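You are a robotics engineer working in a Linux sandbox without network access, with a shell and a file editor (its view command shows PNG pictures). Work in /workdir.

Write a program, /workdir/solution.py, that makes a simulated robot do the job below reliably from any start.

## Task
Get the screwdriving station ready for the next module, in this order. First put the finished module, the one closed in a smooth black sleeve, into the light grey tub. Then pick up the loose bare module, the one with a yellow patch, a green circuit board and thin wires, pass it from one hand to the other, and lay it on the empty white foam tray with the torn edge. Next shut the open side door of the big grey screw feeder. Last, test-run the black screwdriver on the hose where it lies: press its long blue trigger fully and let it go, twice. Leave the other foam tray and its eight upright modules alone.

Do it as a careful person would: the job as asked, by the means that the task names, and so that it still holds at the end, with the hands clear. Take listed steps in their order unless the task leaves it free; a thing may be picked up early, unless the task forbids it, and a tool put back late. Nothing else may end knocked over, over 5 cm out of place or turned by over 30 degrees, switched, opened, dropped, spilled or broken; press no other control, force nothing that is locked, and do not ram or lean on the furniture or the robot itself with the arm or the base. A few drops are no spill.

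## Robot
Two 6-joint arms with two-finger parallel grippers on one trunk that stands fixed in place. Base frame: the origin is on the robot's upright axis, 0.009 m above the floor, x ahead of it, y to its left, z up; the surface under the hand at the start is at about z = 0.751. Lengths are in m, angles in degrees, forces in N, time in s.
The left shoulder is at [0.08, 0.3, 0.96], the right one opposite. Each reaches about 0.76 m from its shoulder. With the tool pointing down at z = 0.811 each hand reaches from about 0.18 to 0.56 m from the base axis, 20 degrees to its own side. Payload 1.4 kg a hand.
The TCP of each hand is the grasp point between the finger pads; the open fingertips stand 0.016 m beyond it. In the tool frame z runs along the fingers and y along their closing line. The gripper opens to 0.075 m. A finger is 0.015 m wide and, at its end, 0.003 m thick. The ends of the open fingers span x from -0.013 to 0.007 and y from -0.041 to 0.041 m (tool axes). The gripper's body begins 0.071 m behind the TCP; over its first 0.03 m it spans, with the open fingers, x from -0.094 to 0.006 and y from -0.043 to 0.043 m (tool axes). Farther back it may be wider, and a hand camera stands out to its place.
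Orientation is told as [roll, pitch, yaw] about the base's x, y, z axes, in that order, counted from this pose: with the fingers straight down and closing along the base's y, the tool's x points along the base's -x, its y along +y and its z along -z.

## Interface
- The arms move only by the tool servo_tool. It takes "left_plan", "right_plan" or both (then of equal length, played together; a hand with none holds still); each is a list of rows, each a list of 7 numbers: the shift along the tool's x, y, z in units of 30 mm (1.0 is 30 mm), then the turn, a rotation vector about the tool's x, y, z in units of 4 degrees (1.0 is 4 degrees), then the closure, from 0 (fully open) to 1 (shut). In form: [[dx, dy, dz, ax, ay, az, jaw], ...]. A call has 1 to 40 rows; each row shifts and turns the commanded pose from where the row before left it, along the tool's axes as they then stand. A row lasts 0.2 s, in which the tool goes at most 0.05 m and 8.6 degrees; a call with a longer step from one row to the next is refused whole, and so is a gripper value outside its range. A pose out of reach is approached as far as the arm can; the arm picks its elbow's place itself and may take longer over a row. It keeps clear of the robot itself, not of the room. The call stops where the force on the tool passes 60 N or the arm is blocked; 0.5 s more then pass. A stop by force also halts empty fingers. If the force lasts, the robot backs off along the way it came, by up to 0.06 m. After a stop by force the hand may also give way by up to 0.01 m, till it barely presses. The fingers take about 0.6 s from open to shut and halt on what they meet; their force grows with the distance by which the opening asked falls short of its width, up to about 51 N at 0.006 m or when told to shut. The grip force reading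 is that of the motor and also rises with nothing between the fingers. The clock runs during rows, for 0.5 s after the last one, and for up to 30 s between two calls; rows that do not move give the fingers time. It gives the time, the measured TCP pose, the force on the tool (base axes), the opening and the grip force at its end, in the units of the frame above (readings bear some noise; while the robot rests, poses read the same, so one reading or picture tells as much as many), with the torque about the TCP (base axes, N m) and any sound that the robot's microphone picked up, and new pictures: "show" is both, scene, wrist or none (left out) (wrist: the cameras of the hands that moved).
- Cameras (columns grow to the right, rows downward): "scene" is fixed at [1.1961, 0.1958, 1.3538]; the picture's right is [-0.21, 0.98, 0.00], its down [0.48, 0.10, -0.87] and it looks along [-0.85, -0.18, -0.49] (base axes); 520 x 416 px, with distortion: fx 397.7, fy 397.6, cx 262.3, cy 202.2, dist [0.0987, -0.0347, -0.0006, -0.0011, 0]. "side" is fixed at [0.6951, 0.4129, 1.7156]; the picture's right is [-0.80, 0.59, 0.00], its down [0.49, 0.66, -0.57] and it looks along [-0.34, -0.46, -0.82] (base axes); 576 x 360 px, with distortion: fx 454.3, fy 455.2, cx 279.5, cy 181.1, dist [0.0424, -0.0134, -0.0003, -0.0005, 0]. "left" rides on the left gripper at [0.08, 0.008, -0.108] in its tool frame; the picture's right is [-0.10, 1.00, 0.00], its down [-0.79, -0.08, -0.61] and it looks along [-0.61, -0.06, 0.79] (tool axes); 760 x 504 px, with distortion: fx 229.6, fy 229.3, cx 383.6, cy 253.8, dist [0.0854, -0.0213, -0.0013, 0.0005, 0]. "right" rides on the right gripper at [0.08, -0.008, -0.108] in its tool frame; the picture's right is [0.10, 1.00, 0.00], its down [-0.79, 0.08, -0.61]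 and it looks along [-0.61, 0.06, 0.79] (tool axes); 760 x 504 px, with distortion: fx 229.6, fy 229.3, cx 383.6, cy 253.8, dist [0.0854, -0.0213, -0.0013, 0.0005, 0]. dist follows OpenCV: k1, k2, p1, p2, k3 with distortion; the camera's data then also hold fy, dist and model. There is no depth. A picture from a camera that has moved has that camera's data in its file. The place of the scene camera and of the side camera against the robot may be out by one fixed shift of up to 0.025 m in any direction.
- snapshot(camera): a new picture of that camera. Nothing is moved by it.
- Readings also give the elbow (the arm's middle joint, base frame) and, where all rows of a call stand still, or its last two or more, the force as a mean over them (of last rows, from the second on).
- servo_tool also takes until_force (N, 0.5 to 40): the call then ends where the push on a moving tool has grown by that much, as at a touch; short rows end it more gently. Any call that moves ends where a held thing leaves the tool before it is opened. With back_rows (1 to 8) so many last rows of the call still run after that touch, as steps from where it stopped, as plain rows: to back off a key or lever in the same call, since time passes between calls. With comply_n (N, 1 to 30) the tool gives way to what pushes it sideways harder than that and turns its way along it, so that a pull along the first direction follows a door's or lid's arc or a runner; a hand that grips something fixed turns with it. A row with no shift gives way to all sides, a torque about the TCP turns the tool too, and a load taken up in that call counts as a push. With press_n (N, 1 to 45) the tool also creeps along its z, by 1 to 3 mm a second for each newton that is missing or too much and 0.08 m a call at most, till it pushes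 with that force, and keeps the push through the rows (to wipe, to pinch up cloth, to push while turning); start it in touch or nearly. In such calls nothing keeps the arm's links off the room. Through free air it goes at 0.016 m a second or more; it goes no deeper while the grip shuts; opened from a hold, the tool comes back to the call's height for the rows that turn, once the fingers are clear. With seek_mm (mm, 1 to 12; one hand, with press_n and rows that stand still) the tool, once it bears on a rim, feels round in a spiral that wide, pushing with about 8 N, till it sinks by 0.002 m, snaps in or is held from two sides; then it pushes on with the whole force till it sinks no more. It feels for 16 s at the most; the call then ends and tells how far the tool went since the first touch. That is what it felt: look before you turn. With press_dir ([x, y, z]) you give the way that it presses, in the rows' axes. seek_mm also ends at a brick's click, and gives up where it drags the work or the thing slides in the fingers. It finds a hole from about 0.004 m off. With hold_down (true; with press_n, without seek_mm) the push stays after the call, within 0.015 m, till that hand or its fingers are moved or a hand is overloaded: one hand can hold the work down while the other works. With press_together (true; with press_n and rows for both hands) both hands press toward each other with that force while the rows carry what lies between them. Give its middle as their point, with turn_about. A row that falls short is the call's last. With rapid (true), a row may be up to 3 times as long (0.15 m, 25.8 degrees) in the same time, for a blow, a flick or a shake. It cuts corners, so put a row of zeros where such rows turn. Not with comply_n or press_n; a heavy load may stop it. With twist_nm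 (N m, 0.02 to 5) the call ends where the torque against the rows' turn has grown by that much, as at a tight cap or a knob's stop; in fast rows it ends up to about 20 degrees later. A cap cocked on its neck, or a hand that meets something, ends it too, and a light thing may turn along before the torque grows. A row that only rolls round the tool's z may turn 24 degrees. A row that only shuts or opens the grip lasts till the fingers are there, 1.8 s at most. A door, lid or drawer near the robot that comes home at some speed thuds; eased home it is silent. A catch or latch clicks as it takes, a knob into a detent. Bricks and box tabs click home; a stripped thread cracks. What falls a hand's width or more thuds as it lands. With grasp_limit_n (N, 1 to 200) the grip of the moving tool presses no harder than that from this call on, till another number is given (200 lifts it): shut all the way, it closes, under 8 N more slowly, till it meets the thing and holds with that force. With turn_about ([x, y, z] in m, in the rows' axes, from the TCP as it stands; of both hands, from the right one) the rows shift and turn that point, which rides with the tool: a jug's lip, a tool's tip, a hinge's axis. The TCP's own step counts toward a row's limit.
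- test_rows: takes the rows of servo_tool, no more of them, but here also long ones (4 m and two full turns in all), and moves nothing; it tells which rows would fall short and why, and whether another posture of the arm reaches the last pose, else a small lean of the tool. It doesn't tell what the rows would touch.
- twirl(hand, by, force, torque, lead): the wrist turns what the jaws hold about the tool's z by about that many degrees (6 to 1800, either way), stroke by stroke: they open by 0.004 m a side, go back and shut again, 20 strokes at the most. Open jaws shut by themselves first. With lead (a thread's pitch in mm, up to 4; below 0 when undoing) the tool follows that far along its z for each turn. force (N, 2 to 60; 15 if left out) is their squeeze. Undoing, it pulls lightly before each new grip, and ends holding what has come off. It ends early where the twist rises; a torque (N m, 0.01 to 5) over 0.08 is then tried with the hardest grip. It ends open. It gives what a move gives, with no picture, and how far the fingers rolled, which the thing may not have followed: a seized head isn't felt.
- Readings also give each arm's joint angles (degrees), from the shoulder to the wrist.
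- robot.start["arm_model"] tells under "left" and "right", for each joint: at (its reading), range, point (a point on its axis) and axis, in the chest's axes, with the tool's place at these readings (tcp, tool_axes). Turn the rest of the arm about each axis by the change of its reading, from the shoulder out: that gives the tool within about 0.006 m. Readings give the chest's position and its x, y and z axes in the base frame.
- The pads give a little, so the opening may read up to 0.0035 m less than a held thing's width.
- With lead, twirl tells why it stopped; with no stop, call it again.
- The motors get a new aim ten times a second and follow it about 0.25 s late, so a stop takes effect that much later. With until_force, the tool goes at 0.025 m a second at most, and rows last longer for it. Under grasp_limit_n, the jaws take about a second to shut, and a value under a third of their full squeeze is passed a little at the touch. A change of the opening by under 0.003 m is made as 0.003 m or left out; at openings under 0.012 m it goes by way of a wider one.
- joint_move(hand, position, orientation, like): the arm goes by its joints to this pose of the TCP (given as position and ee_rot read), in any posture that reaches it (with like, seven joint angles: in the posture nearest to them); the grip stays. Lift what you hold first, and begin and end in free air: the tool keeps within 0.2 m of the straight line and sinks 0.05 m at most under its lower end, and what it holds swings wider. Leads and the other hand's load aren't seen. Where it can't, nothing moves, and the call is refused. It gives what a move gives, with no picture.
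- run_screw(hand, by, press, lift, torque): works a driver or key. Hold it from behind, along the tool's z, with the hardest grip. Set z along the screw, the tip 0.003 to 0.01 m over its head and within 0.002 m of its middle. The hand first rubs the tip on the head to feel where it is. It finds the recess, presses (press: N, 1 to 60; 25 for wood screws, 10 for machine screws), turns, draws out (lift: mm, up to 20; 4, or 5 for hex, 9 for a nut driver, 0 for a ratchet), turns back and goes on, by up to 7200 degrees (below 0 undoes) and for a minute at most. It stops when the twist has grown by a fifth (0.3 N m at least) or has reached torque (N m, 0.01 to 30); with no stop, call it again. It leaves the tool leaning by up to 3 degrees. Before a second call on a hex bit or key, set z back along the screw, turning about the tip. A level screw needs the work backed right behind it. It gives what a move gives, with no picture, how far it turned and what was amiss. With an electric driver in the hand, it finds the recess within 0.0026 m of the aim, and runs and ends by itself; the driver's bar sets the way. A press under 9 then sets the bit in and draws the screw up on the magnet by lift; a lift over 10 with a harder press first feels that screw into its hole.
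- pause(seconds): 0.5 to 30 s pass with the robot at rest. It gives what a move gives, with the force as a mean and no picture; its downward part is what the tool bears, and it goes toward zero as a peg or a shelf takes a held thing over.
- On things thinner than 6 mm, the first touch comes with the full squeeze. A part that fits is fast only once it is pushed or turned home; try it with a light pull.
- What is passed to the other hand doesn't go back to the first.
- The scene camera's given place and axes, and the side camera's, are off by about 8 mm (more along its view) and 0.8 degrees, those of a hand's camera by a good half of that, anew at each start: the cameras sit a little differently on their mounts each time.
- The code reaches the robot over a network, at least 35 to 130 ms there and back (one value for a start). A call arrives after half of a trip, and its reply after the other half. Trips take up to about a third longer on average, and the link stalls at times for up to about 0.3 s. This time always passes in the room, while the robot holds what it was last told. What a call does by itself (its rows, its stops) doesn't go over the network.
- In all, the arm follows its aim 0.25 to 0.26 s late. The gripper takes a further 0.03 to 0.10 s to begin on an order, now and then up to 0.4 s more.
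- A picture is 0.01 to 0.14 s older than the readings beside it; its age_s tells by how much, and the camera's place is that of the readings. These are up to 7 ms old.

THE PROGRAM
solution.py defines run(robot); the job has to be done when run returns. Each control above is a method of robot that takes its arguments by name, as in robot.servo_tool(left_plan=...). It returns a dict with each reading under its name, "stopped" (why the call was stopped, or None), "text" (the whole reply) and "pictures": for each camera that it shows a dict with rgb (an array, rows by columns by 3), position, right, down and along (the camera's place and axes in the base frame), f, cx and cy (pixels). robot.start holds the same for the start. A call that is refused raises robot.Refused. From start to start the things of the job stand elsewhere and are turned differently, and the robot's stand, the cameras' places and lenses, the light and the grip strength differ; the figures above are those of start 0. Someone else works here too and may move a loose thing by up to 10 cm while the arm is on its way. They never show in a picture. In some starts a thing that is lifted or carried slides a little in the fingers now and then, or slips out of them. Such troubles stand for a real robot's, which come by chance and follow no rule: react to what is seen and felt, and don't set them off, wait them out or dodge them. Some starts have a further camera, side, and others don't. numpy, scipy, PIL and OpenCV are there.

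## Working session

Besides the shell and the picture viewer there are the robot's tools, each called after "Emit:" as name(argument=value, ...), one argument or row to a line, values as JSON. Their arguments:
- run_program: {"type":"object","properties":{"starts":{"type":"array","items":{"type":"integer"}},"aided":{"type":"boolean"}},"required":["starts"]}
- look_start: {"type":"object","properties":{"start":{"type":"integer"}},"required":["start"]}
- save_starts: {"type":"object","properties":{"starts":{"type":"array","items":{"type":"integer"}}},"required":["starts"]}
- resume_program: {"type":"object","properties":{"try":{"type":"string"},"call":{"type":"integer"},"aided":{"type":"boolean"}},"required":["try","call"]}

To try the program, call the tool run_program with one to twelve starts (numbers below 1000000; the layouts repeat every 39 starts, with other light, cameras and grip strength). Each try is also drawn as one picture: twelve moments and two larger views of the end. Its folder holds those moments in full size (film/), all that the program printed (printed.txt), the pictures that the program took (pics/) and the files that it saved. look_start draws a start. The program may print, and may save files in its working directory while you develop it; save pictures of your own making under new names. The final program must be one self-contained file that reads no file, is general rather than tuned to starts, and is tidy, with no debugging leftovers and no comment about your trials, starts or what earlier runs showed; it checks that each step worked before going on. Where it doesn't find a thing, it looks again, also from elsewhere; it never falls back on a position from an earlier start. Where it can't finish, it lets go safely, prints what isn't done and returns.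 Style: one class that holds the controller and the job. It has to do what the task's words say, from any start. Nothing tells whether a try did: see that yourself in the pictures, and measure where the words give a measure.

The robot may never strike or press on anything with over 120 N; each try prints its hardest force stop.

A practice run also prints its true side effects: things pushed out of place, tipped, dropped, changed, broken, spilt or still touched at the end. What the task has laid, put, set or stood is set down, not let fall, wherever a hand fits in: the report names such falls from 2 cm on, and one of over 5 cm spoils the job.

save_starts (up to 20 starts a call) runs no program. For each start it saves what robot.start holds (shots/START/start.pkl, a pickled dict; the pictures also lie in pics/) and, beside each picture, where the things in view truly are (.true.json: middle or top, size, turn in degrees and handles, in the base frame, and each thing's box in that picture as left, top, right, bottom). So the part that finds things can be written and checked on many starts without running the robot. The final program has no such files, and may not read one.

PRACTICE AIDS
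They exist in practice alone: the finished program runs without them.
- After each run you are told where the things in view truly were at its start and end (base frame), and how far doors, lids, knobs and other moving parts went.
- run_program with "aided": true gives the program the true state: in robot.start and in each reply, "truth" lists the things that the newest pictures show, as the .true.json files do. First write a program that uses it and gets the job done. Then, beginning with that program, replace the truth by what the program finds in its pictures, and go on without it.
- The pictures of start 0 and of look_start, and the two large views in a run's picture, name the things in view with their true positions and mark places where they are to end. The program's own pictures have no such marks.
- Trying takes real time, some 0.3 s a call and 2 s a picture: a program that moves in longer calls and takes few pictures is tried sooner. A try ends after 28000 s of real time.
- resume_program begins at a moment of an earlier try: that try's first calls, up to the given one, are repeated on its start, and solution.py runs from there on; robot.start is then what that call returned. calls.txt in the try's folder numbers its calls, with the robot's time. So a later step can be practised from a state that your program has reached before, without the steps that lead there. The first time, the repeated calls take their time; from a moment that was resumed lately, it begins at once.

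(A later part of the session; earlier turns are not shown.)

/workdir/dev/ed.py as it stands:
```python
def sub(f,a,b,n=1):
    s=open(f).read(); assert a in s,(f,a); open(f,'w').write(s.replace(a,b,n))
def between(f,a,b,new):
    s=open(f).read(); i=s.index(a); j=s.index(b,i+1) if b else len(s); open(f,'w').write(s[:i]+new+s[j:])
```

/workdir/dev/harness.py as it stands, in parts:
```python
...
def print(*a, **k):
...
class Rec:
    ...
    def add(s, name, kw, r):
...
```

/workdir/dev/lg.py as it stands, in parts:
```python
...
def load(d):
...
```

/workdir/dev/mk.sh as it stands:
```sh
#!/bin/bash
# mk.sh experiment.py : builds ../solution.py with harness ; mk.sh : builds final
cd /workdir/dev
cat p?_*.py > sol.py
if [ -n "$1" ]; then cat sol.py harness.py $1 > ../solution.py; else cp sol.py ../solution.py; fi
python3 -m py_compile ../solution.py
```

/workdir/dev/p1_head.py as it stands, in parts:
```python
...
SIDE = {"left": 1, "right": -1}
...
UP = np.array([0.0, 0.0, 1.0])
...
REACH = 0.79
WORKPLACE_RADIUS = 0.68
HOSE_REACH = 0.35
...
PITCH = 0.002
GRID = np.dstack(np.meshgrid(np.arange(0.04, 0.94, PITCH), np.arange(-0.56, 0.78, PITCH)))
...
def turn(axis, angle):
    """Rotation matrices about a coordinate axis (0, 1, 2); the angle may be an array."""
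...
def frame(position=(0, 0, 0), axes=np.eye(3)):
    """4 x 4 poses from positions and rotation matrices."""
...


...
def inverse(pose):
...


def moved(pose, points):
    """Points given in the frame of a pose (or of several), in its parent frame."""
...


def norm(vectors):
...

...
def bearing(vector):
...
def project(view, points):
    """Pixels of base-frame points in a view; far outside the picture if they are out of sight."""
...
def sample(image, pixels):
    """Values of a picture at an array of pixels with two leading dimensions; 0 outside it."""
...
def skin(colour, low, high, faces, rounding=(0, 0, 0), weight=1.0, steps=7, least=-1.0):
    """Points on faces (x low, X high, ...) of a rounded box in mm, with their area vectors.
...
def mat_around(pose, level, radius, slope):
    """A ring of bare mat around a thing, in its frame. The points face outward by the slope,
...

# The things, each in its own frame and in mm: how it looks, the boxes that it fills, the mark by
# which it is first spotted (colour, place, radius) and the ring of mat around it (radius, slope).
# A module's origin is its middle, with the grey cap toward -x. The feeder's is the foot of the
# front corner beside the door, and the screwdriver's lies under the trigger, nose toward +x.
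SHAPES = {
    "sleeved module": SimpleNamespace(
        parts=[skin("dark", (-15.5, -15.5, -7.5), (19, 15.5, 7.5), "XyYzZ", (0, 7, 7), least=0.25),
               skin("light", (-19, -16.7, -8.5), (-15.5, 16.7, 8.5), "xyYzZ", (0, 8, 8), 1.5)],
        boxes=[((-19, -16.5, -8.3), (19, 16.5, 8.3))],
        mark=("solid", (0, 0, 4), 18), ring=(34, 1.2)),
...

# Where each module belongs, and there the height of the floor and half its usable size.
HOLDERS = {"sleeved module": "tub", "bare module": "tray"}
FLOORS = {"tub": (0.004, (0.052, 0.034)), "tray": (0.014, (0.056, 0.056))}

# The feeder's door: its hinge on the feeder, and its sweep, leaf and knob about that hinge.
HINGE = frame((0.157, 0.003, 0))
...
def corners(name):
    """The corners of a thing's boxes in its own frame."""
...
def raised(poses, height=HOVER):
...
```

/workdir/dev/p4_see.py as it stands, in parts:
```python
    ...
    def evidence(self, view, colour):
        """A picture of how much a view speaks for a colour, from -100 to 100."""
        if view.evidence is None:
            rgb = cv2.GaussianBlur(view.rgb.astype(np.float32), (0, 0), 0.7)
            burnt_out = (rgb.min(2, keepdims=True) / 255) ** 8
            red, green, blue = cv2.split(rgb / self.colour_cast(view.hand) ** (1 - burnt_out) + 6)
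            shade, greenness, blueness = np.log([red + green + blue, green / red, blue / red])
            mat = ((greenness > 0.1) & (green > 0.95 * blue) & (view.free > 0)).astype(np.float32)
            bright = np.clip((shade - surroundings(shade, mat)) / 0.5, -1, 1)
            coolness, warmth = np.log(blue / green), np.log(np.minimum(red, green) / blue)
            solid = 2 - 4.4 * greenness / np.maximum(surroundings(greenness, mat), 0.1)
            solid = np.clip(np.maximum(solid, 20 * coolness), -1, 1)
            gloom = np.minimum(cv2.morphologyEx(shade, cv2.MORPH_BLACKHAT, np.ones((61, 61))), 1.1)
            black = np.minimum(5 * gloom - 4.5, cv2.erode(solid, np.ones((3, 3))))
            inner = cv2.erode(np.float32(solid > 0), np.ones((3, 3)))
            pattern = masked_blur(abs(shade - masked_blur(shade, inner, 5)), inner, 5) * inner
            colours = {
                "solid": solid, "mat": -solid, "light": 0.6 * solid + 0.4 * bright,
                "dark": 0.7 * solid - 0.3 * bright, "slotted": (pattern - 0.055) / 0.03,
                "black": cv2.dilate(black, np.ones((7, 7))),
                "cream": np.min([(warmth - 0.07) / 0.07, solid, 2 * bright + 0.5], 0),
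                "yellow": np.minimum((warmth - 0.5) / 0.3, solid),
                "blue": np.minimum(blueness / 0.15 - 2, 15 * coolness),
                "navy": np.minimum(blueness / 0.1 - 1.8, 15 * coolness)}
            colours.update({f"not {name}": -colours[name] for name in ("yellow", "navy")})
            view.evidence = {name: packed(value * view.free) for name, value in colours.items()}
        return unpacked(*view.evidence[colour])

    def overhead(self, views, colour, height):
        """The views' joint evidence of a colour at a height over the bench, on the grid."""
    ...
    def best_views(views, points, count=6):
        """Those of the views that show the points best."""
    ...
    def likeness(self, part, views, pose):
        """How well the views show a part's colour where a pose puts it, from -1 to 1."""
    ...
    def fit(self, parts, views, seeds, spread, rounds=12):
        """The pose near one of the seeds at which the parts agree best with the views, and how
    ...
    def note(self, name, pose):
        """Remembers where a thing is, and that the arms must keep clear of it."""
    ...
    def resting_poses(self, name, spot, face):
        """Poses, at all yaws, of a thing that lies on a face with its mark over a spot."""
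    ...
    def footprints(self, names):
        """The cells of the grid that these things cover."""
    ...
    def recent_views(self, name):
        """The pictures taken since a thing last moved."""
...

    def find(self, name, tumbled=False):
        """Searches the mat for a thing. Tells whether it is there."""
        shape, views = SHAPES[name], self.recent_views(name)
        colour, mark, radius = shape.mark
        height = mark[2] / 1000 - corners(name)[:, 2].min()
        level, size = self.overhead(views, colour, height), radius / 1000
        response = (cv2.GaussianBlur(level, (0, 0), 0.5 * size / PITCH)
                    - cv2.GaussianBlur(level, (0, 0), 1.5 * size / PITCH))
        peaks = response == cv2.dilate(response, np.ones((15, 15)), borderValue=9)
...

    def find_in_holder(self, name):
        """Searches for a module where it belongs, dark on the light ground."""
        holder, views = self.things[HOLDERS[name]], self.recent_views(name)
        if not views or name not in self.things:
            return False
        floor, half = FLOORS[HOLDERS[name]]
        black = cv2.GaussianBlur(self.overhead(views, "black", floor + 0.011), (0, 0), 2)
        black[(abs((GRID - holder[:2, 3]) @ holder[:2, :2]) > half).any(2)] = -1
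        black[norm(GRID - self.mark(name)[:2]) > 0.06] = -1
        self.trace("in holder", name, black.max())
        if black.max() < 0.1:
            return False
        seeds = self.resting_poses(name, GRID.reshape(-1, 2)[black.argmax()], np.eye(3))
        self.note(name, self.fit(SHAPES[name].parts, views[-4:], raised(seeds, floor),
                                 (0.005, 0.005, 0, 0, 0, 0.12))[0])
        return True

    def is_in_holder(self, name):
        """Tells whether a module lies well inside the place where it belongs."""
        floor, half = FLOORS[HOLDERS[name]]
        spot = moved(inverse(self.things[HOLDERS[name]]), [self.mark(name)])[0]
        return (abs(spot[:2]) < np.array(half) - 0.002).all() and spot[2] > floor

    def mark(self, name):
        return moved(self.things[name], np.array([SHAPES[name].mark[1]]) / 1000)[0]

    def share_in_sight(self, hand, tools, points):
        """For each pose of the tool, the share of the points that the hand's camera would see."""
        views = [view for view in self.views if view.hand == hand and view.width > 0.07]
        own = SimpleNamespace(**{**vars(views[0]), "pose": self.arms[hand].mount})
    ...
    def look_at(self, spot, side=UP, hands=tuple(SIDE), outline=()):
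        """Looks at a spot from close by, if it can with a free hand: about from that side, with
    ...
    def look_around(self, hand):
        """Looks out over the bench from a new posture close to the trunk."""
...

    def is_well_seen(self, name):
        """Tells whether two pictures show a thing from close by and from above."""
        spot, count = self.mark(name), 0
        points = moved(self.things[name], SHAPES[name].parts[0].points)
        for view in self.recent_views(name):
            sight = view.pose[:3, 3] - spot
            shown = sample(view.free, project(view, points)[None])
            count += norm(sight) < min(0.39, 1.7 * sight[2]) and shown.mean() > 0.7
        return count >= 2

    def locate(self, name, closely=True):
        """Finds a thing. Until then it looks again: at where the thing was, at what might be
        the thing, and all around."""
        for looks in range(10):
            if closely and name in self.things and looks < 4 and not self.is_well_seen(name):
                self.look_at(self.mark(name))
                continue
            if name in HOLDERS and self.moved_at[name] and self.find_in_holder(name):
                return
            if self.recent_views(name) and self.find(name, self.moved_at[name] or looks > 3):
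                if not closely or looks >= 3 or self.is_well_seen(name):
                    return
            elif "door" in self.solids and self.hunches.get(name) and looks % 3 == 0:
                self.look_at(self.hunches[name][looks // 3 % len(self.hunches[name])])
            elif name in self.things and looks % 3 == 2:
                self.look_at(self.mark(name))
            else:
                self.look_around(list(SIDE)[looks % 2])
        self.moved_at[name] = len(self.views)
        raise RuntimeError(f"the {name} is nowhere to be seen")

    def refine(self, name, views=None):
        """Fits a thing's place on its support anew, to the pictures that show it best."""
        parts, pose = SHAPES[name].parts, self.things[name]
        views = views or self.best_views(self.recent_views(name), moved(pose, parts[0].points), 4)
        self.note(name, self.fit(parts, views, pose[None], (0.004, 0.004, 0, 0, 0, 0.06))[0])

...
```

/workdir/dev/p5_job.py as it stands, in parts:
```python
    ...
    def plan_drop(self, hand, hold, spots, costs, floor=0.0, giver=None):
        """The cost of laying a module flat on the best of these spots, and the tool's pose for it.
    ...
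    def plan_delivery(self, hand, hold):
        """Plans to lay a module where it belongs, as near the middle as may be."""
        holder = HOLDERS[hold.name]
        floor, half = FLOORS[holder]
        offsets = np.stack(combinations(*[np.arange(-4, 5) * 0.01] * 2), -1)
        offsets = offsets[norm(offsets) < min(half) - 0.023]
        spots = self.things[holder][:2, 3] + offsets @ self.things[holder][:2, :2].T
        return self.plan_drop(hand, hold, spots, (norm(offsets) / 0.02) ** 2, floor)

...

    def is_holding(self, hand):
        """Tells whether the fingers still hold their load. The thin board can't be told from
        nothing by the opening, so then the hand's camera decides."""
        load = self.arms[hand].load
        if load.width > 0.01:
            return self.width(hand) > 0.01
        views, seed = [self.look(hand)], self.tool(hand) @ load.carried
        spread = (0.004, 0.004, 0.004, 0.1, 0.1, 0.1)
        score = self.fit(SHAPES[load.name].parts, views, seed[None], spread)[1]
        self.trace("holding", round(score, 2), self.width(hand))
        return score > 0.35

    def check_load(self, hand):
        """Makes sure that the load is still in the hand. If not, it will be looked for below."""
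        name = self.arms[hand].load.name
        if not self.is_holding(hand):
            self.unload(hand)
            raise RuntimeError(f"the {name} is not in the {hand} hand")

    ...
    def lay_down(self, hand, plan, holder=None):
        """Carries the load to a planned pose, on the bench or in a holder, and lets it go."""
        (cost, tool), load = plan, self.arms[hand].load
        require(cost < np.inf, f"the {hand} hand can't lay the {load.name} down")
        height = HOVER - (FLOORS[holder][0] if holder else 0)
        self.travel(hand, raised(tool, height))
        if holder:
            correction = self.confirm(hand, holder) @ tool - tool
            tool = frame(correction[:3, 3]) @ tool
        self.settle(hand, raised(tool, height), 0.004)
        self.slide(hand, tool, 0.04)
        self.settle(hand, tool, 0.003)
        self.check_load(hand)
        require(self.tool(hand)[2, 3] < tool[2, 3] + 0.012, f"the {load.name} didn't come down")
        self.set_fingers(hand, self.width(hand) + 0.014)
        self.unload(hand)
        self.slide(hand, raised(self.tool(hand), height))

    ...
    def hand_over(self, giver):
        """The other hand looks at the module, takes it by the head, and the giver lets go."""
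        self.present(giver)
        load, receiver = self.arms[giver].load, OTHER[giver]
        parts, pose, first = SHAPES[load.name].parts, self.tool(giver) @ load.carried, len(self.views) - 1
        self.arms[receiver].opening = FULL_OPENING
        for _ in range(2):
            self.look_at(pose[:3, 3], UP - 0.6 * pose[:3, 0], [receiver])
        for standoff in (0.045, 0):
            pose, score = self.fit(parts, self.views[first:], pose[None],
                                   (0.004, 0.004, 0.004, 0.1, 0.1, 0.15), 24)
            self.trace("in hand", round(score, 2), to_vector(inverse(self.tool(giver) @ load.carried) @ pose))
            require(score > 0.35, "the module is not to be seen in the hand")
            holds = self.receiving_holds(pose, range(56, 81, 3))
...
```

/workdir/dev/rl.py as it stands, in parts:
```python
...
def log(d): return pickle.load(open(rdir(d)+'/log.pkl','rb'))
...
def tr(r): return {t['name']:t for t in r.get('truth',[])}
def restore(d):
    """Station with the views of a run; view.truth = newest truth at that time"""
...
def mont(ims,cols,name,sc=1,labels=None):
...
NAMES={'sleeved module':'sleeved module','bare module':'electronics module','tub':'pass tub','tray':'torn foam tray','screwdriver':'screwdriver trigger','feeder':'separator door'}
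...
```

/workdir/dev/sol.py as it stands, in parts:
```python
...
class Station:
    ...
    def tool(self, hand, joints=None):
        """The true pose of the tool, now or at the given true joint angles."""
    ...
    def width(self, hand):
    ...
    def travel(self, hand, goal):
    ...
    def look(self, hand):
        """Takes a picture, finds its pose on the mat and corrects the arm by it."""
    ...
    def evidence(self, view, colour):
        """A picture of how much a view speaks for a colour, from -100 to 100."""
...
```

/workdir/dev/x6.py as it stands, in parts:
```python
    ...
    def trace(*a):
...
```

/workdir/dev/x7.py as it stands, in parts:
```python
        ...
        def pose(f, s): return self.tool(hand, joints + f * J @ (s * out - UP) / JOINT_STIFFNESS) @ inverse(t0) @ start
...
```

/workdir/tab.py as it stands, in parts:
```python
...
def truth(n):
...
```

View /workdir/v/o.png

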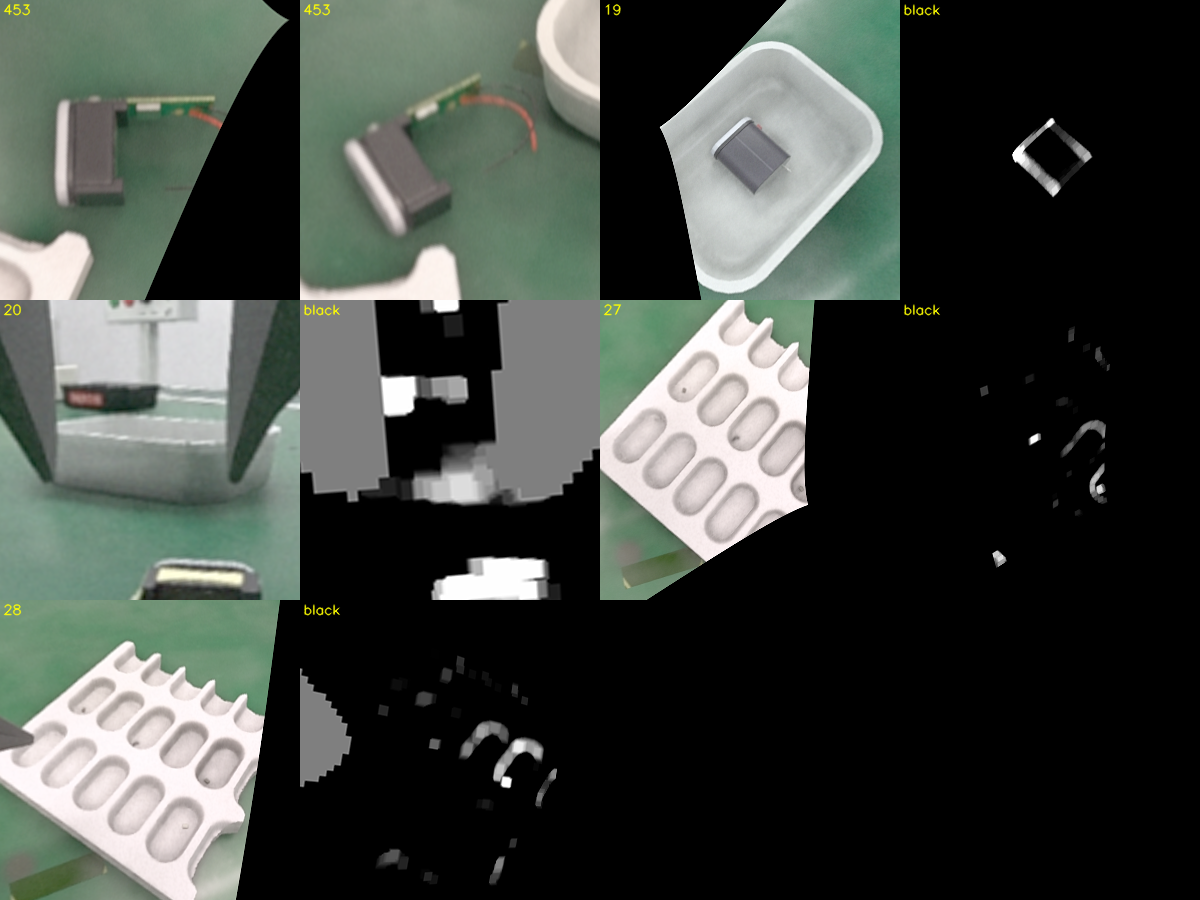

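```bash
cd /workdir/dev; cat > hset.py <<'E'
from rl import *
out=[]
for D in sorted(glob.glob('/workdir/runs/01[1-3]*')+glob.glob('/workdir/runs/02[135679]*')):
    if not os.path.exists(D+'/state.pkl'): continue
    try: st=restore(os.path.basename(D))
    except Exception as e: print(D,e);continue
    for name,h in HOLDERS.items():
        if h not in st.things: continue
        P=st.things[h];fl,half=FLOORS[h];G=np.dstack(np.meshgrid(np.arange(-40,41)*.002,np.arange(-40,41)*.002,[fl+.011]))@P[:3,:3].T+P[:3,3]
        if norm(P[:2,3]-st.truth[NAMES[h]]['centre'][:2])>.02: continue
        grp={0:[],1:[]}
        for k,v in enumerate(st.views):
            s=v.pose[:3,3]-P[:3,3]
            if norm(s)>min(.39,1.7*s[2]): continue
            c=np.array(v.truth[NAMES[name]]['centre']);d=norm(c[:2]-P[:2,3]);stk=st.L[v.call][3]
            if 'lay_down' in stk or 'is_holding' in stk: continue
            px=project(v,G);free=sample(v.free,px)
            if free[20:60,20:60].mean()<.6: continue
            if d<.05 or d>.1: grp[int(d<.05)].append((norm(s),k,sample(cv2.GaussianBlur(v.rgb,(0,0),.7),px),free,sample(st.evidence(v,'solid'),px),sample(st.evidence(v,'black'),px)))
        for y,g in grp.items():
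            g=sorted(g,key=lambda a:a[1] if y else a[0])[:2 if y else 4]
            for i in range(0,len(g),2): out.append((os.path.basename(D),h,y,g[i:i+2]))
pickle.dump(out,open('hset.pkl','wb'));print(len(out))
E
python3 hset.py 2>&1 | tail -5
cat > hev.py <<'E'
from rl import *
S=pickle.load(open('hset.pkl','rb'));X,Y=np.meshgrid(np.arange(-40,41)*.002,np.arange(-40,41)*.002)
for pc,sg,cap in ((70,2,1.2),(70,2.5,1.0),(50,2.5,1.0),(70,3,1.2),(50,2,.8)):
  R={}
  for d,h,y,g in S:
    half=FLOORS[h][1];ins=(abs(X)<half[0])&(abs(Y)<half[1]);T=0;W=.02
    for _,k,rgb,free,solid,black in g:
        sh=np.log(rgb.mean(2)+6).astype(np.float32);m=ins&(free>0);ref=np.percentile(sh[m],pc)
        T=T+np.clip(ref-sh,0,cap)*m*(solid>0);W=W+free
    R.setdefault((h,y),[]).append((round(float(cv2.GaussianBlur(T/W,(0,0),sg).max()),2),d[1:3]+'_'+d[9:]))
  print(pc,sg,cap)
  for k,v in sorted(R.items()): v=sorted(v);print('  ',k,len(v),v[:4] if k[1] else v[-4:])
E
python3 hev.py
```

```text
289
70 2 1.2
   ('tray', 0) 84 [(0.63, '21_41'), (0.67, '23_13'), (0.67, '27_80'), (0.69, '12_2')]
   ('tray', 1) 51 [(0.6, '21_9'), (0.62, '12_1'), (0.63, '12_11'), (0.64, '11_22')]
   ('tub', 0) 97 [(0.54, '23_15'), (0.54, '23_23'), (0.55, '29_364'), (0.73, '21_12')]
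   ('tub', 1) 57 [(0.7, '25_26'), (0.7, '29_453'), (0.71, '13_29'), (0.71, '21_10')]
70 2.5 1.0
   ('tray', 0) 84 [(0.54, '21_41'), (0.55, '23_13'), (0.57, '12_2'), (0.57, '27_80')]
   ('tray', 1) 51 [(0.52, '12_1'), (0.53, '21_9'), (0.54, '11_22'), (0.54, '12_11')]
   ('tub', 0) 97 [(0.47, '29_237'), (0.48, '23_15'), (0.48, '29_364'), (0.52, '21_12')]
   ('tub', 1) 57 [(0.66, '21_10'), (0.66, '25_26'), (0.66, '29_453'), (0.68, '13_29')]
50 2.5 1.0
   ('tray', 0) 84 [(0.43, '23_13'), (0.43, '29_364'), (0.44, '27_80'), (0.5, '12_2')]
   ('tray', 1) 51 [(0.43, '21_9'), (0.44, '12_1'), (0.44, '12_11'), (0.45, '12_2')]
   ('tub', 0) 97 [(0.41, '26_36'), (0.42, '23_15'), (0.43, '29_364'), (0.51, '21_12')]
   ('tub', 1) 57 [(0.59, '13_29'), (0.59, '29_453'), (0.6, '25_26'), (0.61, '21_10')]
70 3 1.2
   ('tray', 0) 84 [(0.48, '23_13'), (0.49, '12_2'), (0.49, '27_80'), (0.5, '11_1')]
   ('tray', 1) 51 [(0.49, '11_22'), (0.49, '12_1'), (0.49, '21_9'), (0.52, '12_2')]
   ('tub', 0) 97 [(0.42, '29_237'), (0.43, '23_15'), (0.43, '29_364'), (0.5, '21_12')]
   ('tub', 1) 57 [(0.63, '29_453'), (0.64, '21_10'), (0.65, '13_29'), (0.65, '25_26')]
50 2 0.8
   ('tray', 0) 84 [(0.51, '21_41'), (0.52, '23_13'), (0.53, '27_80'), (0.57, '12_2')]
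   ('tray', 1) 51 [(0.46, '12_11'), (0.47, '12_1'), (0.47, '12_2'), (0.47, '21_9')]
   ('tub', 0) 97 [(0.48, '23_15'), (0.49, '29_364'), (0.5, '23_23'), (0.51, '21_12')]
   ('tub', 1) 57 [(0.61, '13_29'), (0.61, '21_10'), (0.61, '25_26'), (0.62, '29_453')]
```

```bash
cd /workdir/dev; cat > t.py <<'E'
from rl import *
S=pickle.load(open('hset.pkl','rb'));ims=[];lab=[]
for h,y,ds in (('tray',0,'23_13 27_80 12_2 21_41'),('tray',1,'21_9 12_1 12_11 11_22'),('tub',0,'21_12 29_364 23_15'),('tub',1,'25_26 29_453 13_29')):
    for d in ds.split():
        for D,H,Y,g in S:
            if D[1:3]+'_'+D[9:]==d and (H,Y)==(h,y):
                for x in g: ims.append(x[2]);lab.append(d)
mont(ims,8,'o',1.9,lab)
E
python3 t.py
```

```text
(no output)
```

View /workdir/v/o.png

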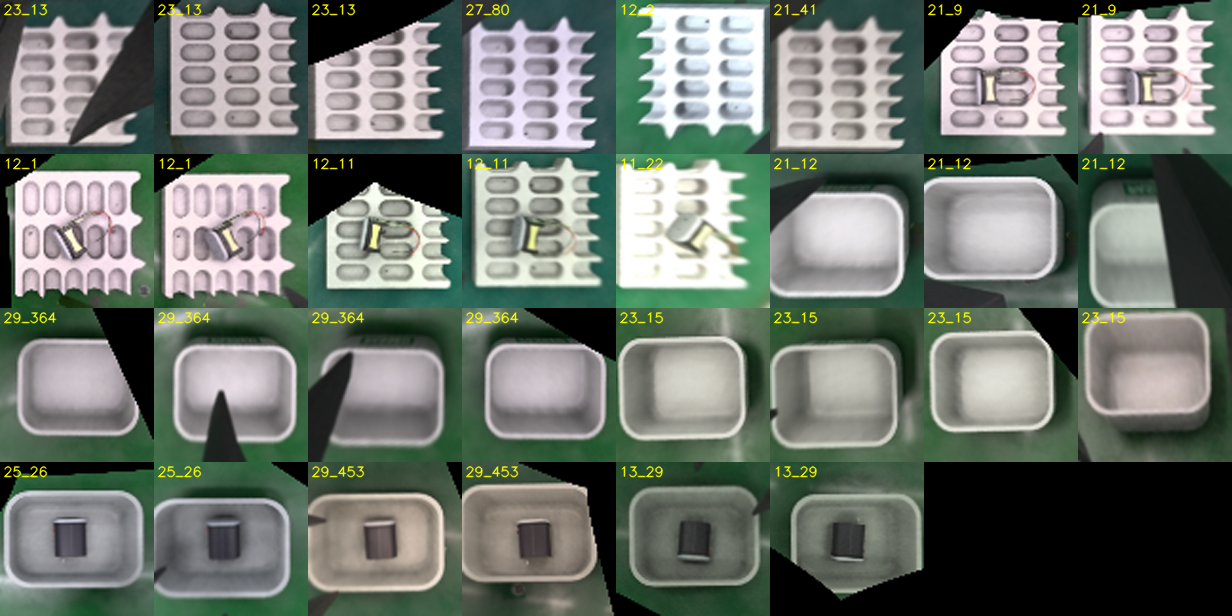

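```bash
cd /workdir/dev; cat > hev.py <<'E'
from rl import *
S=pickle.load(open('hset.pkl','rb'));X,Y=np.meshgrid(np.arange(-40,41)*.002,np.arange(-40,41)*.002)
for mode,k,mg in (('d',5,.004),('d',5,.008),('d',6,.008),('h',5,.004),('h',6,.008),('w',3,.004),('b',5,.006)):
  R={}
  for d,h,y,g in S:
    half=FLOORS[h][1];ins=(abs(X)<half[0]-mg)&(abs(Y)<half[1]-mg);T=0;W=.02
    for _,_,rgb,free,solid,black in g:
        rgb=rgb.astype(np.float32)+6;sh=np.log(rgb.mean(2));m=ins&(free>0)
        if mode=='d': e=np.median(sh[m])-sh
        if mode=='b': sh=np.log(rgb[...,2]);e=np.median(sh[m])-sh
        if mode=='h': e=cv2.morphologyEx(sh,cv2.MORPH_BLACKHAT,np.ones((25,25)))
        if mode=='w': e=np.log(rgb[...,:2].mean(2)/rgb[...,2]);e-=np.median(e[m])
        T=T+e*m*(solid>0);W=W+free
    R.setdefault((h,y),[]).append((round(float(cv2.erode(T/W,np.ones((k,k))).max()),2),d[1:3]+'_'+d[9:]))
  print(mode,k,mg)
  for k,v in sorted(R.items()): v=sorted(v);print('  ',k,len(v),v[:4] if k[1] else v[-4:])
E
python3 hev.py
```

```text
d 5 0.004
   ('tray', 0) 84 [(0.35, '21_41'), (0.4, '29_364'), (0.41, '27_80'), (0.45, '12_2')]
   ('tray', 1) 51 [(0.19, '29_237'), (0.2, '27_81'), (0.21, '23_15'), (0.23, '26_30')]
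   ('tub', 0) 97 [(0.33, '13_10'), (0.33, '26_25'), (0.36, '25_24'), (0.36, '29_237')]
   ('tub', 1) 57 [(0.54, '25_26'), (0.57, '21_10'), (0.57, '25_32'), (0.58, '26_32')]
d 5 0.008
   ('tray', 0) 84 [(0.36, '21_41'), (0.4, '29_364'), (0.42, '27_80'), (0.46, '12_2')]
   ('tray', 1) 51 [(0.18, '29_237'), (0.19, '27_81'), (0.21, '23_15'), (0.21, '26_36')]
   ('tub', 0) 97 [(0.23, '29_237'), (0.24, '21_10'), (0.26, '25_24'), (0.26, '25_30')]
   ('tub', 1) 57 [(0.53, '25_26'), (0.57, '25_32'), (0.58, '21_10'), (0.58, '29_279')]
d 6 0.008
   ('tray', 0) 84 [(0.25, '21_10'), (0.25, '21_41'), (0.25, '27_80'), (0.27, '29_364')]
   ('tray', 1) 51 [(0.12, '23_23'), (0.13, '13_29'), (0.13, '29_237'), (0.14, '23_15')]
   ('tub', 0) 97 [(0.18, '29_237'), (0.21, '25_30'), (0.22, '21_10'), (0.24, '25_24')]
   ('tub', 1) 57 [(0.52, '25_26'), (0.52, '25_32'), (0.54, '26_32'), (0.56, '11_22')]
h 5 0.004
   ('tray', 0) 84 [(0.56, '21_41'), (0.57, '23_13'), (0.58, '29_364'), (0.62, '27_80')]
   ('tray', 1) 51 [(0.36, '11_22'), (0.4, '23_15'), (0.42, '29_237'), (0.43, '23_14')]
   ('tub', 0) 97 [(0.36, '27_78'), (0.38, '29_364'), (0.4, '25_30'), (0.45, '25_30')]
   ('tub', 1) 57 [(0.64, '25_26'), (0.65, '21_10'), (0.69, '26_32'), (0.7, '25_32')]
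h 6 0.008
   ('tray', 0) 84 [(0.45, '27_80'), (0.45, '29_364'), (0.46, '11_1'), (0.47, '11_1')]
   ('tray', 1) 51 [(0.29, '11_22'), (0.31, '13_7'), (0.34, '23_15'), (0.34, '23_23')]
   ('tub', 0) 97 [(0.2, '27_80'), (0.21, '25_27'), (0.21, '26_38'), (0.29, '25_30')]
   ('tub', 1) 57 [(0.63, '25_26'), (0.64, '21_10'), (0.64, '26_32'), (0.65, '25_32')]
w 3 0.004
   ('tray', 0) 84 [(0.05, '26_30'), (0.05, '27_82'), (0.06, '29_453'), (0.08, '11_22')]
   ('tray', 1) 51 [(0.15, '21_9'), (0.15, '23_14'), (0.18, '12_1'), (0.18, '25_26')]
   ('tub', 0) 97 [(0.02, '29_453'), (0.03, '11_22'), (0.04, '27_83'), (0.07, '11_22')]
   ('tub', 1) 57 [(0.0, '12_2'), (0.0, '23_13'), (0.0, '23_21'), (0.0, '29_364')]
b 5 0.006
   ('tray', 0) 84 [(0.36, '21_41'), (0.39, '29_364'), (0.41, '27_80'), (0.43, '12_2')]
   ('tray', 1) 51 [(0.17, '29_237'), (0.21, '26_36'), (0.23, '23_14'), (0.25, '23_13')]
   ('tub', 0) 97 [(0.3, '13_10'), (0.3, '25_30'), (0.3, '29_237'), (0.35, '25_24')]
   ('tub', 1) 57 [(0.49, '25_26'), (0.53, '21_10'), (0.54, '25_32'), (0.54, '29_279')]
```

```bash
cd /workdir/dev; cat > e.py <<'E'
from ed import *
between('p1_head.py','# Where each module belongs','# The feeder\'s door','''# Where each module belongs, and there the floor's height, half its size, and how far from its
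# middle a module may be laid.
HOLDERS = {"sleeved module": "tub", "bare module": "tray"}
FLOORS = {"tub": SimpleNamespace(height=0.004, half=np.array([0.044, 0.026]), leeway=0.011),
          "tray": SimpleNamespace(height=0.014, half=np.array([0.054, 0.054]), leeway=0.033)}

''')
sub('p4_see.py','''            gloom = np.minimum(cv2.morphologyEx(shade, cv2.MORPH_BLACKHAT, np.ones((61, 61))), 1.1)
            black = np.minimum(5 * gloom - 4.5, cv2.erode(solid, np.ones((3, 3))))
''','')
sub('p4_see.py','''                "black": cv2.dilate(black, np.ones((7, 7))),
''','')
between('p4_see.py','    def find_in_holder(','    def mark(','''    def find_in_holder(self, name):
        """Searches for a module where it belongs: an evenly dark or a yellow spot on the light
        floor. Tells whether it is there."""
        holder, floor = self.things[HOLDERS[name]], FLOORS[HOLDERS[name]]
        axes = [np.arange(-half, half, PITCH) for half in floor.half]
        points = moved(holder, np.dstack(np.meshgrid(*axes, [floor.height + 0.011])))
        total, weights = np.zeros(points.shape[:2] + (2,), np.float32), 0.02
        for view in self.close_views(name, points.reshape(-1, 3)):
            pixels = project(view, points)
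            rgb = sample(cv2.GaussianBlur(view.rgb, (0, 0), 0.7), pixels) + 6.0
            tones = np.log(np.dstack([1 / rgb.mean(2), rgb[..., :2].mean(2) / rgb[..., 2]]))
            solid = sample(self.evidence(view, "solid"), pixels) > 0
            if solid.any():
                total[solid] += tones[solid] - np.median(tones[solid], 0)
            weights = weights + sample(view.free, pixels)
        signs = np.maximum(cv2.erode(total[..., 0] / weights, np.ones((6, 6)), borderValue=0) / 0.38,
                           cv2.erode(total[..., 1] / weights, np.ones((3, 3)), borderValue=0) / 0.11)
        self.trace("in holder", name, signs.max())
        if signs.max() > 1:
            spot = points.reshape(-1, 3)[signs.argmax(), :2]
            self.note(name, raised(self.resting_poses(name, spot, np.eye(3))[0], floor.height))
        return signs.max() > 1

    def is_in_holder(self, name):
        """Tells whether a module was last seen where it belongs."""
        spot = moved(inverse(self.things[HOLDERS[name]]), [self.mark(name)])[0]
        return (abs(spot[:2]) <= FLOORS[HOLDERS[name]].half).all()

''')
between('p4_see.py','    def is_well_seen(','    def locate(','''    def close_views(self, name, points):
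        """The pictures since a thing last moved that show the points from close by and above."""
        views = self.recent_views(name)
        sights = [view.pose[:3, 3] - points.mean(0) for view in views]
        return [view for view, sight in zip(views, sights)
                if norm(sight) < min(0.39, 1.7 * sight[2])
                and sample(view.free, project(view, points)[None]).mean() > 0.7]

    def is_well_seen(self, name):
        points = moved(self.things[name], SHAPES[name].parts[0].points)
        return len(self.close_views(name, points)) >= 2

''')
sub('p5_job.py','''        holder = HOLDERS[hold.name]
        floor, half = FLOORS[holder]
''','''        holder, floor = self.things[HOLDERS[hold.name]], FLOORS[HOLDERS[hold.name]]
''')
sub('p5_job.py','''min(half) - 0.023]
        spots = self.things[holder][:2, 3] + offsets @ self.things[holder][:2, :2].T
        return self.plan_drop(hand, hold, spots, (norm(offsets) / 0.02) ** 2, floor)''','''floor.leeway]
        spots = holder[:2, 3] + offsets @ holder[:2, :2].T
        return self.plan_drop(hand, hold, spots, (norm(offsets) / 0.02) ** 2, floor.height)''')
sub('p5_job.py','FLOORS[holder][0] if','FLOORS[holder].height if')
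between('p5_job.py','    def is_holding(','    def check_load(','''    def is_holding(self, hand):
        """Tells by their opening whether the fingers still hold their load."""
        return self.width(hand) > self.arms[hand].load.width / 4

''')
sub('p5_job.py','''        self.travel(hand, raised(tool, height))
        if holder:''','''        self.travel(hand, raised(tool, height))
        self.check_load(hand)
        if holder:''')
sub('p5_job.py','''        parts, pose, first = SHAPES[load.name].parts, self.tool(giver) @ load.carried, len(self.views) - 1
''','''        parts, first = SHAPES[load.name].parts, len(self.views)
        self.look(giver)
        pose = self.tool(giver) @ load.carried
''')
E
python3 e.py; ./mk.sh x6.py; cat > hev.py <<'E'
from rl import *
R={}
for D in sorted(glob.glob('/workdir/runs/01[1-3]*')+glob.glob('/workdir/runs/02[135679]*')):
    if not os.path.exists(D+'/state.pkl'): continue
    st=restore(os.path.basename(D));V=st.views;d=os.path.basename(D)
    for name,h in HOLDERS.items():
        if h not in st.things or norm(st.things[h][:2,3]-st.truth[NAMES[h]]['centre'][:2])>.02: continue
        P=st.things[h];grp={0:[],1:[]}
        for k,v in enumerate(V):
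            s=v.pose[:3,3]-P[:3,3];c=np.array(v.truth[NAMES[name]]['centre']);e=norm(c[:2]-P[:2,3]);stk=st.L[v.call][3]
            if 'lay_down' in stk or 'is_holding' in stk: continue
            if e<.05: grp[1].append((k,v))
            elif e>.1 and norm(s)<min(.39,1.7*s[2]): grp[0].append((norm(s),v))
        for y,g in grp.items():
            if not g: continue
            st.views=[v for _,v in sorted(g,key=lambda a:a[0])[:2]]
            st.trace=lambda *a: R.setdefault((h,y),[]).append((round(float(a[2]),2),d[1:3]+'_'+d[9:]))
            f=st.find_in_holder(name)
            if f and not st.is_in_holder(name): print('odd',d)
for k,v in sorted(R.items()): v=sorted(v);print('  ',k,len(v),v[:7] if k[1] else v[-5:])
E
python3 hev.py
```

```text
   ('tray', 0) 58 [(0.65, '21_35'), (0.66, '27_80'), (0.7, '25_27'), (0.7, '26_30'), (0.78, '29_364')]
   ('tray', 1) 51 [(0.0, '11_22'), (1.34, '21_9'), (1.37, '23_14'), (1.61, '25_26'), (1.63, '12_1'), (1.69, '21_12'), (1.71, '25_27')]
   ('tub', 0) 59 [(0.48, '26_38'), (0.5, '29_237'), (0.63, '26_25'), (0.72, '21_10'), (0.73, '13_10')]
   ('tub', 1) 57 [(1.39, '25_26'), (1.4, '25_32'), (1.44, '26_32'), (1.49, '11_22'), (1.49, '21_10'), (1.49, '29_453'), (1.51, '13_29')]
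```

```bash
cd /workdir/dev; cat > e.py <<'E'
from ed import *
sub('p1_head.py','''

# The things, each in its own frame''','''

def mat_beside(box, face):
    """Bare mat right beside a box (mm) that lies turned onto a face, in the box's frame."""
    low, high = np.sort(np.array(box) @ face.T, 0) + np.outer((-1, 1), (4, 4, 0))
    rim = skin("mat", low, (*high[:2], low[2] + 1), "xXyY", weight=8, steps=12)
    areas = 2.5 * rim.areas + np.outer(norm(rim.areas), UP)
    return SimpleNamespace(colour="mat", points=rim.points @ face, areas=areas @ face)


# The things, each in its own frame''')
between('p4_see.py','    def find(self','    def find_in_holder(','''    def candidates(self, name, since):
        """The spots of the bench that look most like a thing's mark, each with how much."""
        colour, mark, radius = SHAPES[name].mark
        height = mark[2] / 1000 - corners(name)[:, 2].min()
        level, size = self.overhead(self.views[since:], colour, height), radius / 1000 / PITCH
        response = (cv2.GaussianBlur(level, (0, 0), 0.5 * size)
                    - cv2.GaussianBlur(level, (0, 0), 1.5 * size))
        peaks = response == cv2.dilate(response, np.ones((15, 15)), borderValue=9)
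        if name == "feeder":
            peaks &= norm(GRID - self.things["screwdriver"][:2, 3]) < HOSE_REACH
        elif name != "screwdriver":
            peaks &= norm(GRID - self.things["screwdriver"][:2, 3]) < WORKPLACE_RADIUS
            peaks &= np.any([norm(GRID - arm.base[:2]) < REACH for arm in self.arms.values()], 0)
            peaks &= self.footprints(set(self.things) - {name}) == 0
        if since and name in self.things:
            response += np.clip(1.2 - 6 * norm(GRID - self.things[name][:2, 3]), -0.3, 0.4)
        peaks &= response > 0.45
        order = np.argsort(-response[peaks])[:5]
        self.hunches[name] = [np.r_[spot, self.bench + height] for spot in GRID[peaks][order]]
        return zip(GRID[peaks][order], response[peaks][order])

    def fit_lying(self, name, views, spot, face=np.eye(3), more_parts=()):
        """The best pose of a thing that lies on a face near a spot, and how well it fits."""
        shift = SHAPES[name].mark[2] / 3000
        parts, spread = [*SHAPES[name].parts, *more_parts], (shift, shift, 0, 0, 0, 0.12)
        return max((self.fit(parts, views, half, spread)
                    for half in np.split(self.resting_poses(name, spot, face), 2)),
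                   key=lambda found: found[1])

    def resting_face(self, name, views, spot):
        """The turn that lays a module on the face which its outline speaks for."""
        faces = [*turn(0, np.radians([0, 90, 180, 270])), turn(1, -np.pi / 2)]
        scores = [self.fit_lying(name, views, spot, face,
                                 [mat_beside(SHAPES[name].boxes[0], face)])[1] for face in faces]
        self.trace("faces", np.round(scores, 2))
        scores[0] += 0.04
        return faces[np.argmax(scores)]

    def find(self, name, since, tumbled=False):
        """Searches the mat for a thing in the pictures from a number on. Tells if it is there."""
        shape = SHAPES[name]
        best = enough = 0.74 if shape.ring else 0.88
        for spot, strength in self.candidates(name, since):
            if 0.4 * strength + 1 < best:
                break
            points = moved(self.resting_poses(name, spot, np.eye(3))[0], shape.parts[0].points)
            views = self.best_views(self.views[since:], points)
            face = self.resting_face(name, views, spot) if tumbled else np.eye(3)
            pose, score = self.fit_lying(name, views, spot, face)
            merit = 0.4 * strength + score
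            if face[2, 2] < 0.5:
                merit -= 0.1
            elif any(self.likeness(part, views, pose) < part.least for part in shape.parts):
                merit -= 0.5
            if shape.ring:
                ring = mat_around(pose, self.bench, shape.ring[0] / 1000, shape.ring[1])
                merit += self.likeness(ring, views, pose) - 1
            self.trace("cand", name, spot, round(strength, 2), round(score, 2), round(merit, 2))
            if merit > best:
                best, self.moved_at[name] = merit, since
                self.note(name, pose)
        return best > enough

''')
sub('p4_see.py','''        the thing, and all around."""
        for looks in range(10):''','''        the thing, and all around. As it may have been moved, the new pictures also count alone."""
        first = len(self.views)
        for looks in range(10):''')
sub('p4_see.py','''            if self.recent_views(name) and self.find(name, self.moved_at[name] or looks > 3):
''','''            tumbled = name in HOLDERS and (self.moved_at[name] or looks > 3)
            if any(self.find(name, since, tumbled)
                   for since in sorted({self.moved_at[name], first} - {len(self.views)})):
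''')
E
python3 e.py; ./mk.sh x6.py; cat > fac.py <<'E'
from rl import *
for d in sys.argv[1:]:
  for D in sorted(glob.glob(f'/workdir/runs/{d}')):
    if not os.path.exists(D+'/state.pkl'): continue
    st=restore(os.path.basename(D));V=st.views
    for name in HOLDERS:
        G={}
        for k,v in enumerate(V):
            t=v.truth[NAMES[name]];c=np.array(t['centre']);s=v.pose[:3,3]-c;p=project(v,c).astype(int)
            if t['foot_top_z'][0]>tr(st.L[0][1])['pass tub']['foot_top_z'][0]+.002: continue
            if norm(s)<min(.39,1.7*s[2]) and 30<p[0]<730 and 30<p[1]<480 and v.free[p[1],p[0]]: G.setdefault((*np.round(c,2),t['tilt'],t['yaw']),[]).append((norm(s),k))
        for key,g in G.items():
            if len(g)<2: continue
            vs=[V[k] for _,k in sorted(g)[:2]];t=vs[0].truth[NAMES[name]]
            lv=cv2.GaussianBlur(st.overhead(vs,'solid',.012),(0,0),4);lv[norm(GRID-key[:2])>.035]=-1;spot=GRID.reshape(-1,2)[lv.argmax()]
            o=[];st.trace=lambda *a:o.append(a[1]);f=st.resting_face(name,vs,spot);P=st.fit_lying(name,vs,spot,f)[0]
            print(os.path.basename(D)[1:],name[:4],'tilt',t['tilt'],'yaw',t['yaw'],o[0],'->',np.round(f[2]),round(np.degrees(bearing(P[:3,0]))))
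E
python3 fac.py '029*' 027_start8[347] 026_start3[02]
```

```text
29_start237 slee tilt 0 yaw -61.0 [0.79 0.74 0.79 0.74 0.68] -> [0. 0. 1.] -60
29_start237 slee tilt 0 yaw -64.0 [0.83 0.67 0.83 0.67 0.7 ] -> [0. 0. 1.] -64
29_start237 slee tilt 0 yaw -34.0 [0.79 0.62 0.79 0.61 0.58] -> [0. 0. 1.] -35
29_start237 bare tilt 0 yaw 139.0 [0.87 0.61 0.84 0.68 0.67] -> [0. 0. 1.] 135
29_start237 bare tilt 0 yaw 179.0 [0.95 0.66 0.86 0.6  0.76] -> [0. 0. 1.] 179
29_start279 slee tilt 0 yaw -61.0 [0.84 0.63 0.84 0.61 0.65] -> [0. 0. 1.] -62
29_start279 bare tilt 0 yaw -147.0 [0.66 0.54 0.58 0.58 0.57] -> [0. 0. 1.] -148
29_start279 bare tilt 0 yaw -123.0 [0.91 0.72 0.8  0.81 0.72] -> [0. 0. 1.] -125
29_start364 slee tilt 0 yaw -66.0 [0.87 0.67 0.87 0.67 0.68] -> [0. 0. 1.] -68
29_start364 bare tilt 0 yaw -124.0 [0.83 0.5  0.73 0.57 0.7 ] -> [0. 0. 1.] -125
29_start364 bare tilt 0 yaw -109.0 [0.82 0.62 0.75 0.67 0.74] -> [0. 0. 1.] -109
29_start406 slee tilt 0 yaw -63.0 [0.86 0.61 0.86 0.64 0.66] -> [0. 0. 1.] -63
29_start406 bare tilt 0 yaw 116.0 [0.7  0.51 0.69 0.65 0.65] -> [0. 0. 1.] 116
29_start406 bare tilt 0 yaw 118.0 [0.86 0.67 0.78 0.78 0.77] -> [0. 0. 1.] 118
29_start453 slee tilt 0 yaw -58.0 [0.76 0.56 0.76 0.58 0.62] -> [0. 0. 1.] -58
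29_start453 bare tilt 0 yaw -154.0 [0.61 0.54 0.62 0.63 0.62] -> [0. 0. 1.] -153
29_start453 bare tilt 180 yaw 145.0 [0.4  0.81 0.85 0.89 0.73] -> [ 0. -1. -0.] -143
29_start84 slee tilt 0 yaw -61.0 [0.79 0.59 0.79 0.59 0.58] -> [0. 0. 1.] -62
29_start84 bare tilt 0 yaw -147.0 [0.62 0.51 0.53 0.55 0.53] -> [0. 0. 1.] -147
27_start83 slee tilt 0 yaw -60.0 [0.84 0.65 0.84 0.66 0.65] -> [0. 0. 1.] -61
27_start83 bare tilt 0 yaw 2.0 [0.89 0.75 0.77 0.82 0.68] -> [0. 0. 1.] 1
27_start83 bare tilt 0 yaw -19.0 [0.93 0.66 0.85 0.7  0.8 ] -> [0. 0. 1.] -19
27_start83 bare tilt 0 yaw -138.0 [0.95 0.62 0.86 0.63 0.79] -> [0. 0. 1.] -139
27_start84 slee tilt 0 yaw -61.0 [0.79 0.59 0.79 0.59 0.57] -> [0. 0. 1.] -61
27_start84 bare tilt 0 yaw -147.0 [0.62 0.55 0.53 0.55 0.53] -> [0. 0. 1.] -148
27_start84 bare tilt 0 yaw -148.0 [0.86 0.61 0.75 0.65 0.69] -> [0. 0. 1.] -147
27_start84 bare tilt 0 yaw -178.0 [0.83 0.65 0.72 0.78 0.67] -> [0. 0. 1.] -177
27_start84 bare tilt 0 yaw -128.0 [0.93 0.59 0.84 0.55 0.72] -> [0. 0. 1.] -127
27_start84 bare tilt 0 yaw -127.0 [0.67 0.4  0.56 0.53 0.55] -> [0. 0. 1.] -126
27_start84 bare tilt 0 yaw -127.0 [0.86 0.51 0.76 0.52 0.68] -> [0. 0. 1.] -127
27_start87 slee tilt 0 yaw -60.0 [0.87 0.67 0.87 0.66 0.68] -> [0. 0. 1.] -60
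27_start87 bare tilt 0 yaw 125.0 [0.85 0.64 0.76 0.67 0.74] -> [0. 0. 1.] 125
27_start87 bare tilt 0 yaw 131.0 [0.89 0.54 0.77 0.67 0.74] -> [0. 0. 1.] 132
27_start87 bare tilt 0 yaw -51.0 [0.86 0.58 0.77 0.62 0.76] -> [0. 0. 1.] -51
26_start30 slee tilt 0 yaw -64.0 [0.89 0.64 0.89 0.64 0.65] -> [0. 0. 1.] -64
26_start30 bare tilt 0 yaw -94.0 [0.87 0.53 0.76 0.59 0.7 ] -> [0. 0. 1.] -93
26_start32 slee tilt 0 yaw -55.0 [0.88 0.62 0.88 0.63 0.69] -> [0. 0. 1.] -55
26_start32 bare tilt 0 yaw 166.0 [0.8  0.65 0.71 0.71 0.66] -> [0. 0. 1.] 167
26_start32 bare tilt 0 yaw -90.0 [0.8  0.46 0.67 0.5  0.67] -> [0. 0. 1.] -90
```

```bash
cd /workdir/dev; cat > e.py <<'E'
from ed import *
sub('p4_see.py','''        scores[0] += 0.04
        return faces[np.argmax(scores)]''','''        return faces[np.argmax(np.add(scores, (0.08, 0, 0.05, 0, 0)))]''')
sub('p4_see.py','''"""The turn that lays a module on the face which its outline speaks for."""''','''"""The turn that lays a module on the face that its outline speaks for; if in doubt, flat."""''')
between('p4_see.py','    def is_well_seen(','    def refine(','''    def look_closely(self, name):
        """Takes close pictures of a thing's place, more of them if it has tumbled. Tells whether
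        any were lacking."""
        pose = self.things[name]
        views = self.close_views(name, moved(pose, SHAPES[name].parts[0].points))
        lacking = (2 if pose[2, 2] > 0.5 else 4) - len(views)
        for _ in range(lacking):
            self.look_at(self.mark(name))
        return lacking > 0

    def locate(self, name, closely=True):
        """Finds a thing. Until then it looks again: at what might be the thing, all around, and
        at where it was. As it may have been moved, the new pictures are also searched alone."""
        first, sightings = len(self.views), 0
        if closely and name in self.things:
            self.look_closely(name)
        for tries in range(9):
            disturbed = name in HOLDERS and (self.moved_at[name] or tries > 2)
            starts = sorted({self.moved_at[name], first} - {len(self.views)})
            if (disturbed and self.find_in_holder(name)
                    or any(self.find(name, since, disturbed) for since in starts)):
                sightings += 1
                if not closely or sightings > 2 or not self.look_closely(name):
                    return
            elif "door" in self.solids and self.hunches.get(name) and tries % 3 == 0:
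                self.look_at(self.hunches[name][tries // 3 % len(self.hunches[name])])
            elif name in self.things and tries % 3 == 1:
                self.look_at(self.mark(name))
            else:
                self.look_around(list(SIDE)[tries % 2])
        self.moved_at[name] = len(self.views)
        raise RuntimeError(f"the {name} is nowhere to be seen")

''')
E
python3 e.py; sed -i 's/at what might be the thing, all around, and$/at what might be the thing, at where it was,/; s/^        at where it was. As it may/        and all around. As it may/' p4_see.py; grep -n "Finds a thing" -A1 p4_see.py; grep -n "is_well_seen\|FLOORS" p*.py | cut -c1-150
```

```text
281:        """Finds a thing. Until then it looks again: at what might be the thing, at where it was,
282-        and all around. As it may have been moved, the new pictures are also searched alone."""
p1_head.py:278:FLOORS = {"tub": SimpleNamespace(height=0.004, half=np.array([0.044, 0.026]), leeway=0.011),
p4_see.py:194:        holder, floor = self.things[HOLDERS[name]], FLOORS[HOLDERS[name]]
p4_see.py:217:        return (abs(spot[:2]) <= FLOORS[HOLDERS[name]].half).all()
p4_see.py:316:        if score < 0.15 or shift > (0.015 if name in FLOORS else 0.007):
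p5_job.py:61:        holder, floor = self.things[HOLDERS[hold.name]], FLOORS[HOLDERS[hold.name]]
p5_job.py:146:        height = HOVER - (FLOORS[holder].height if holder else 0)
p5_job.py:324:            self.locate(name, closely=name in FLOORS)
```

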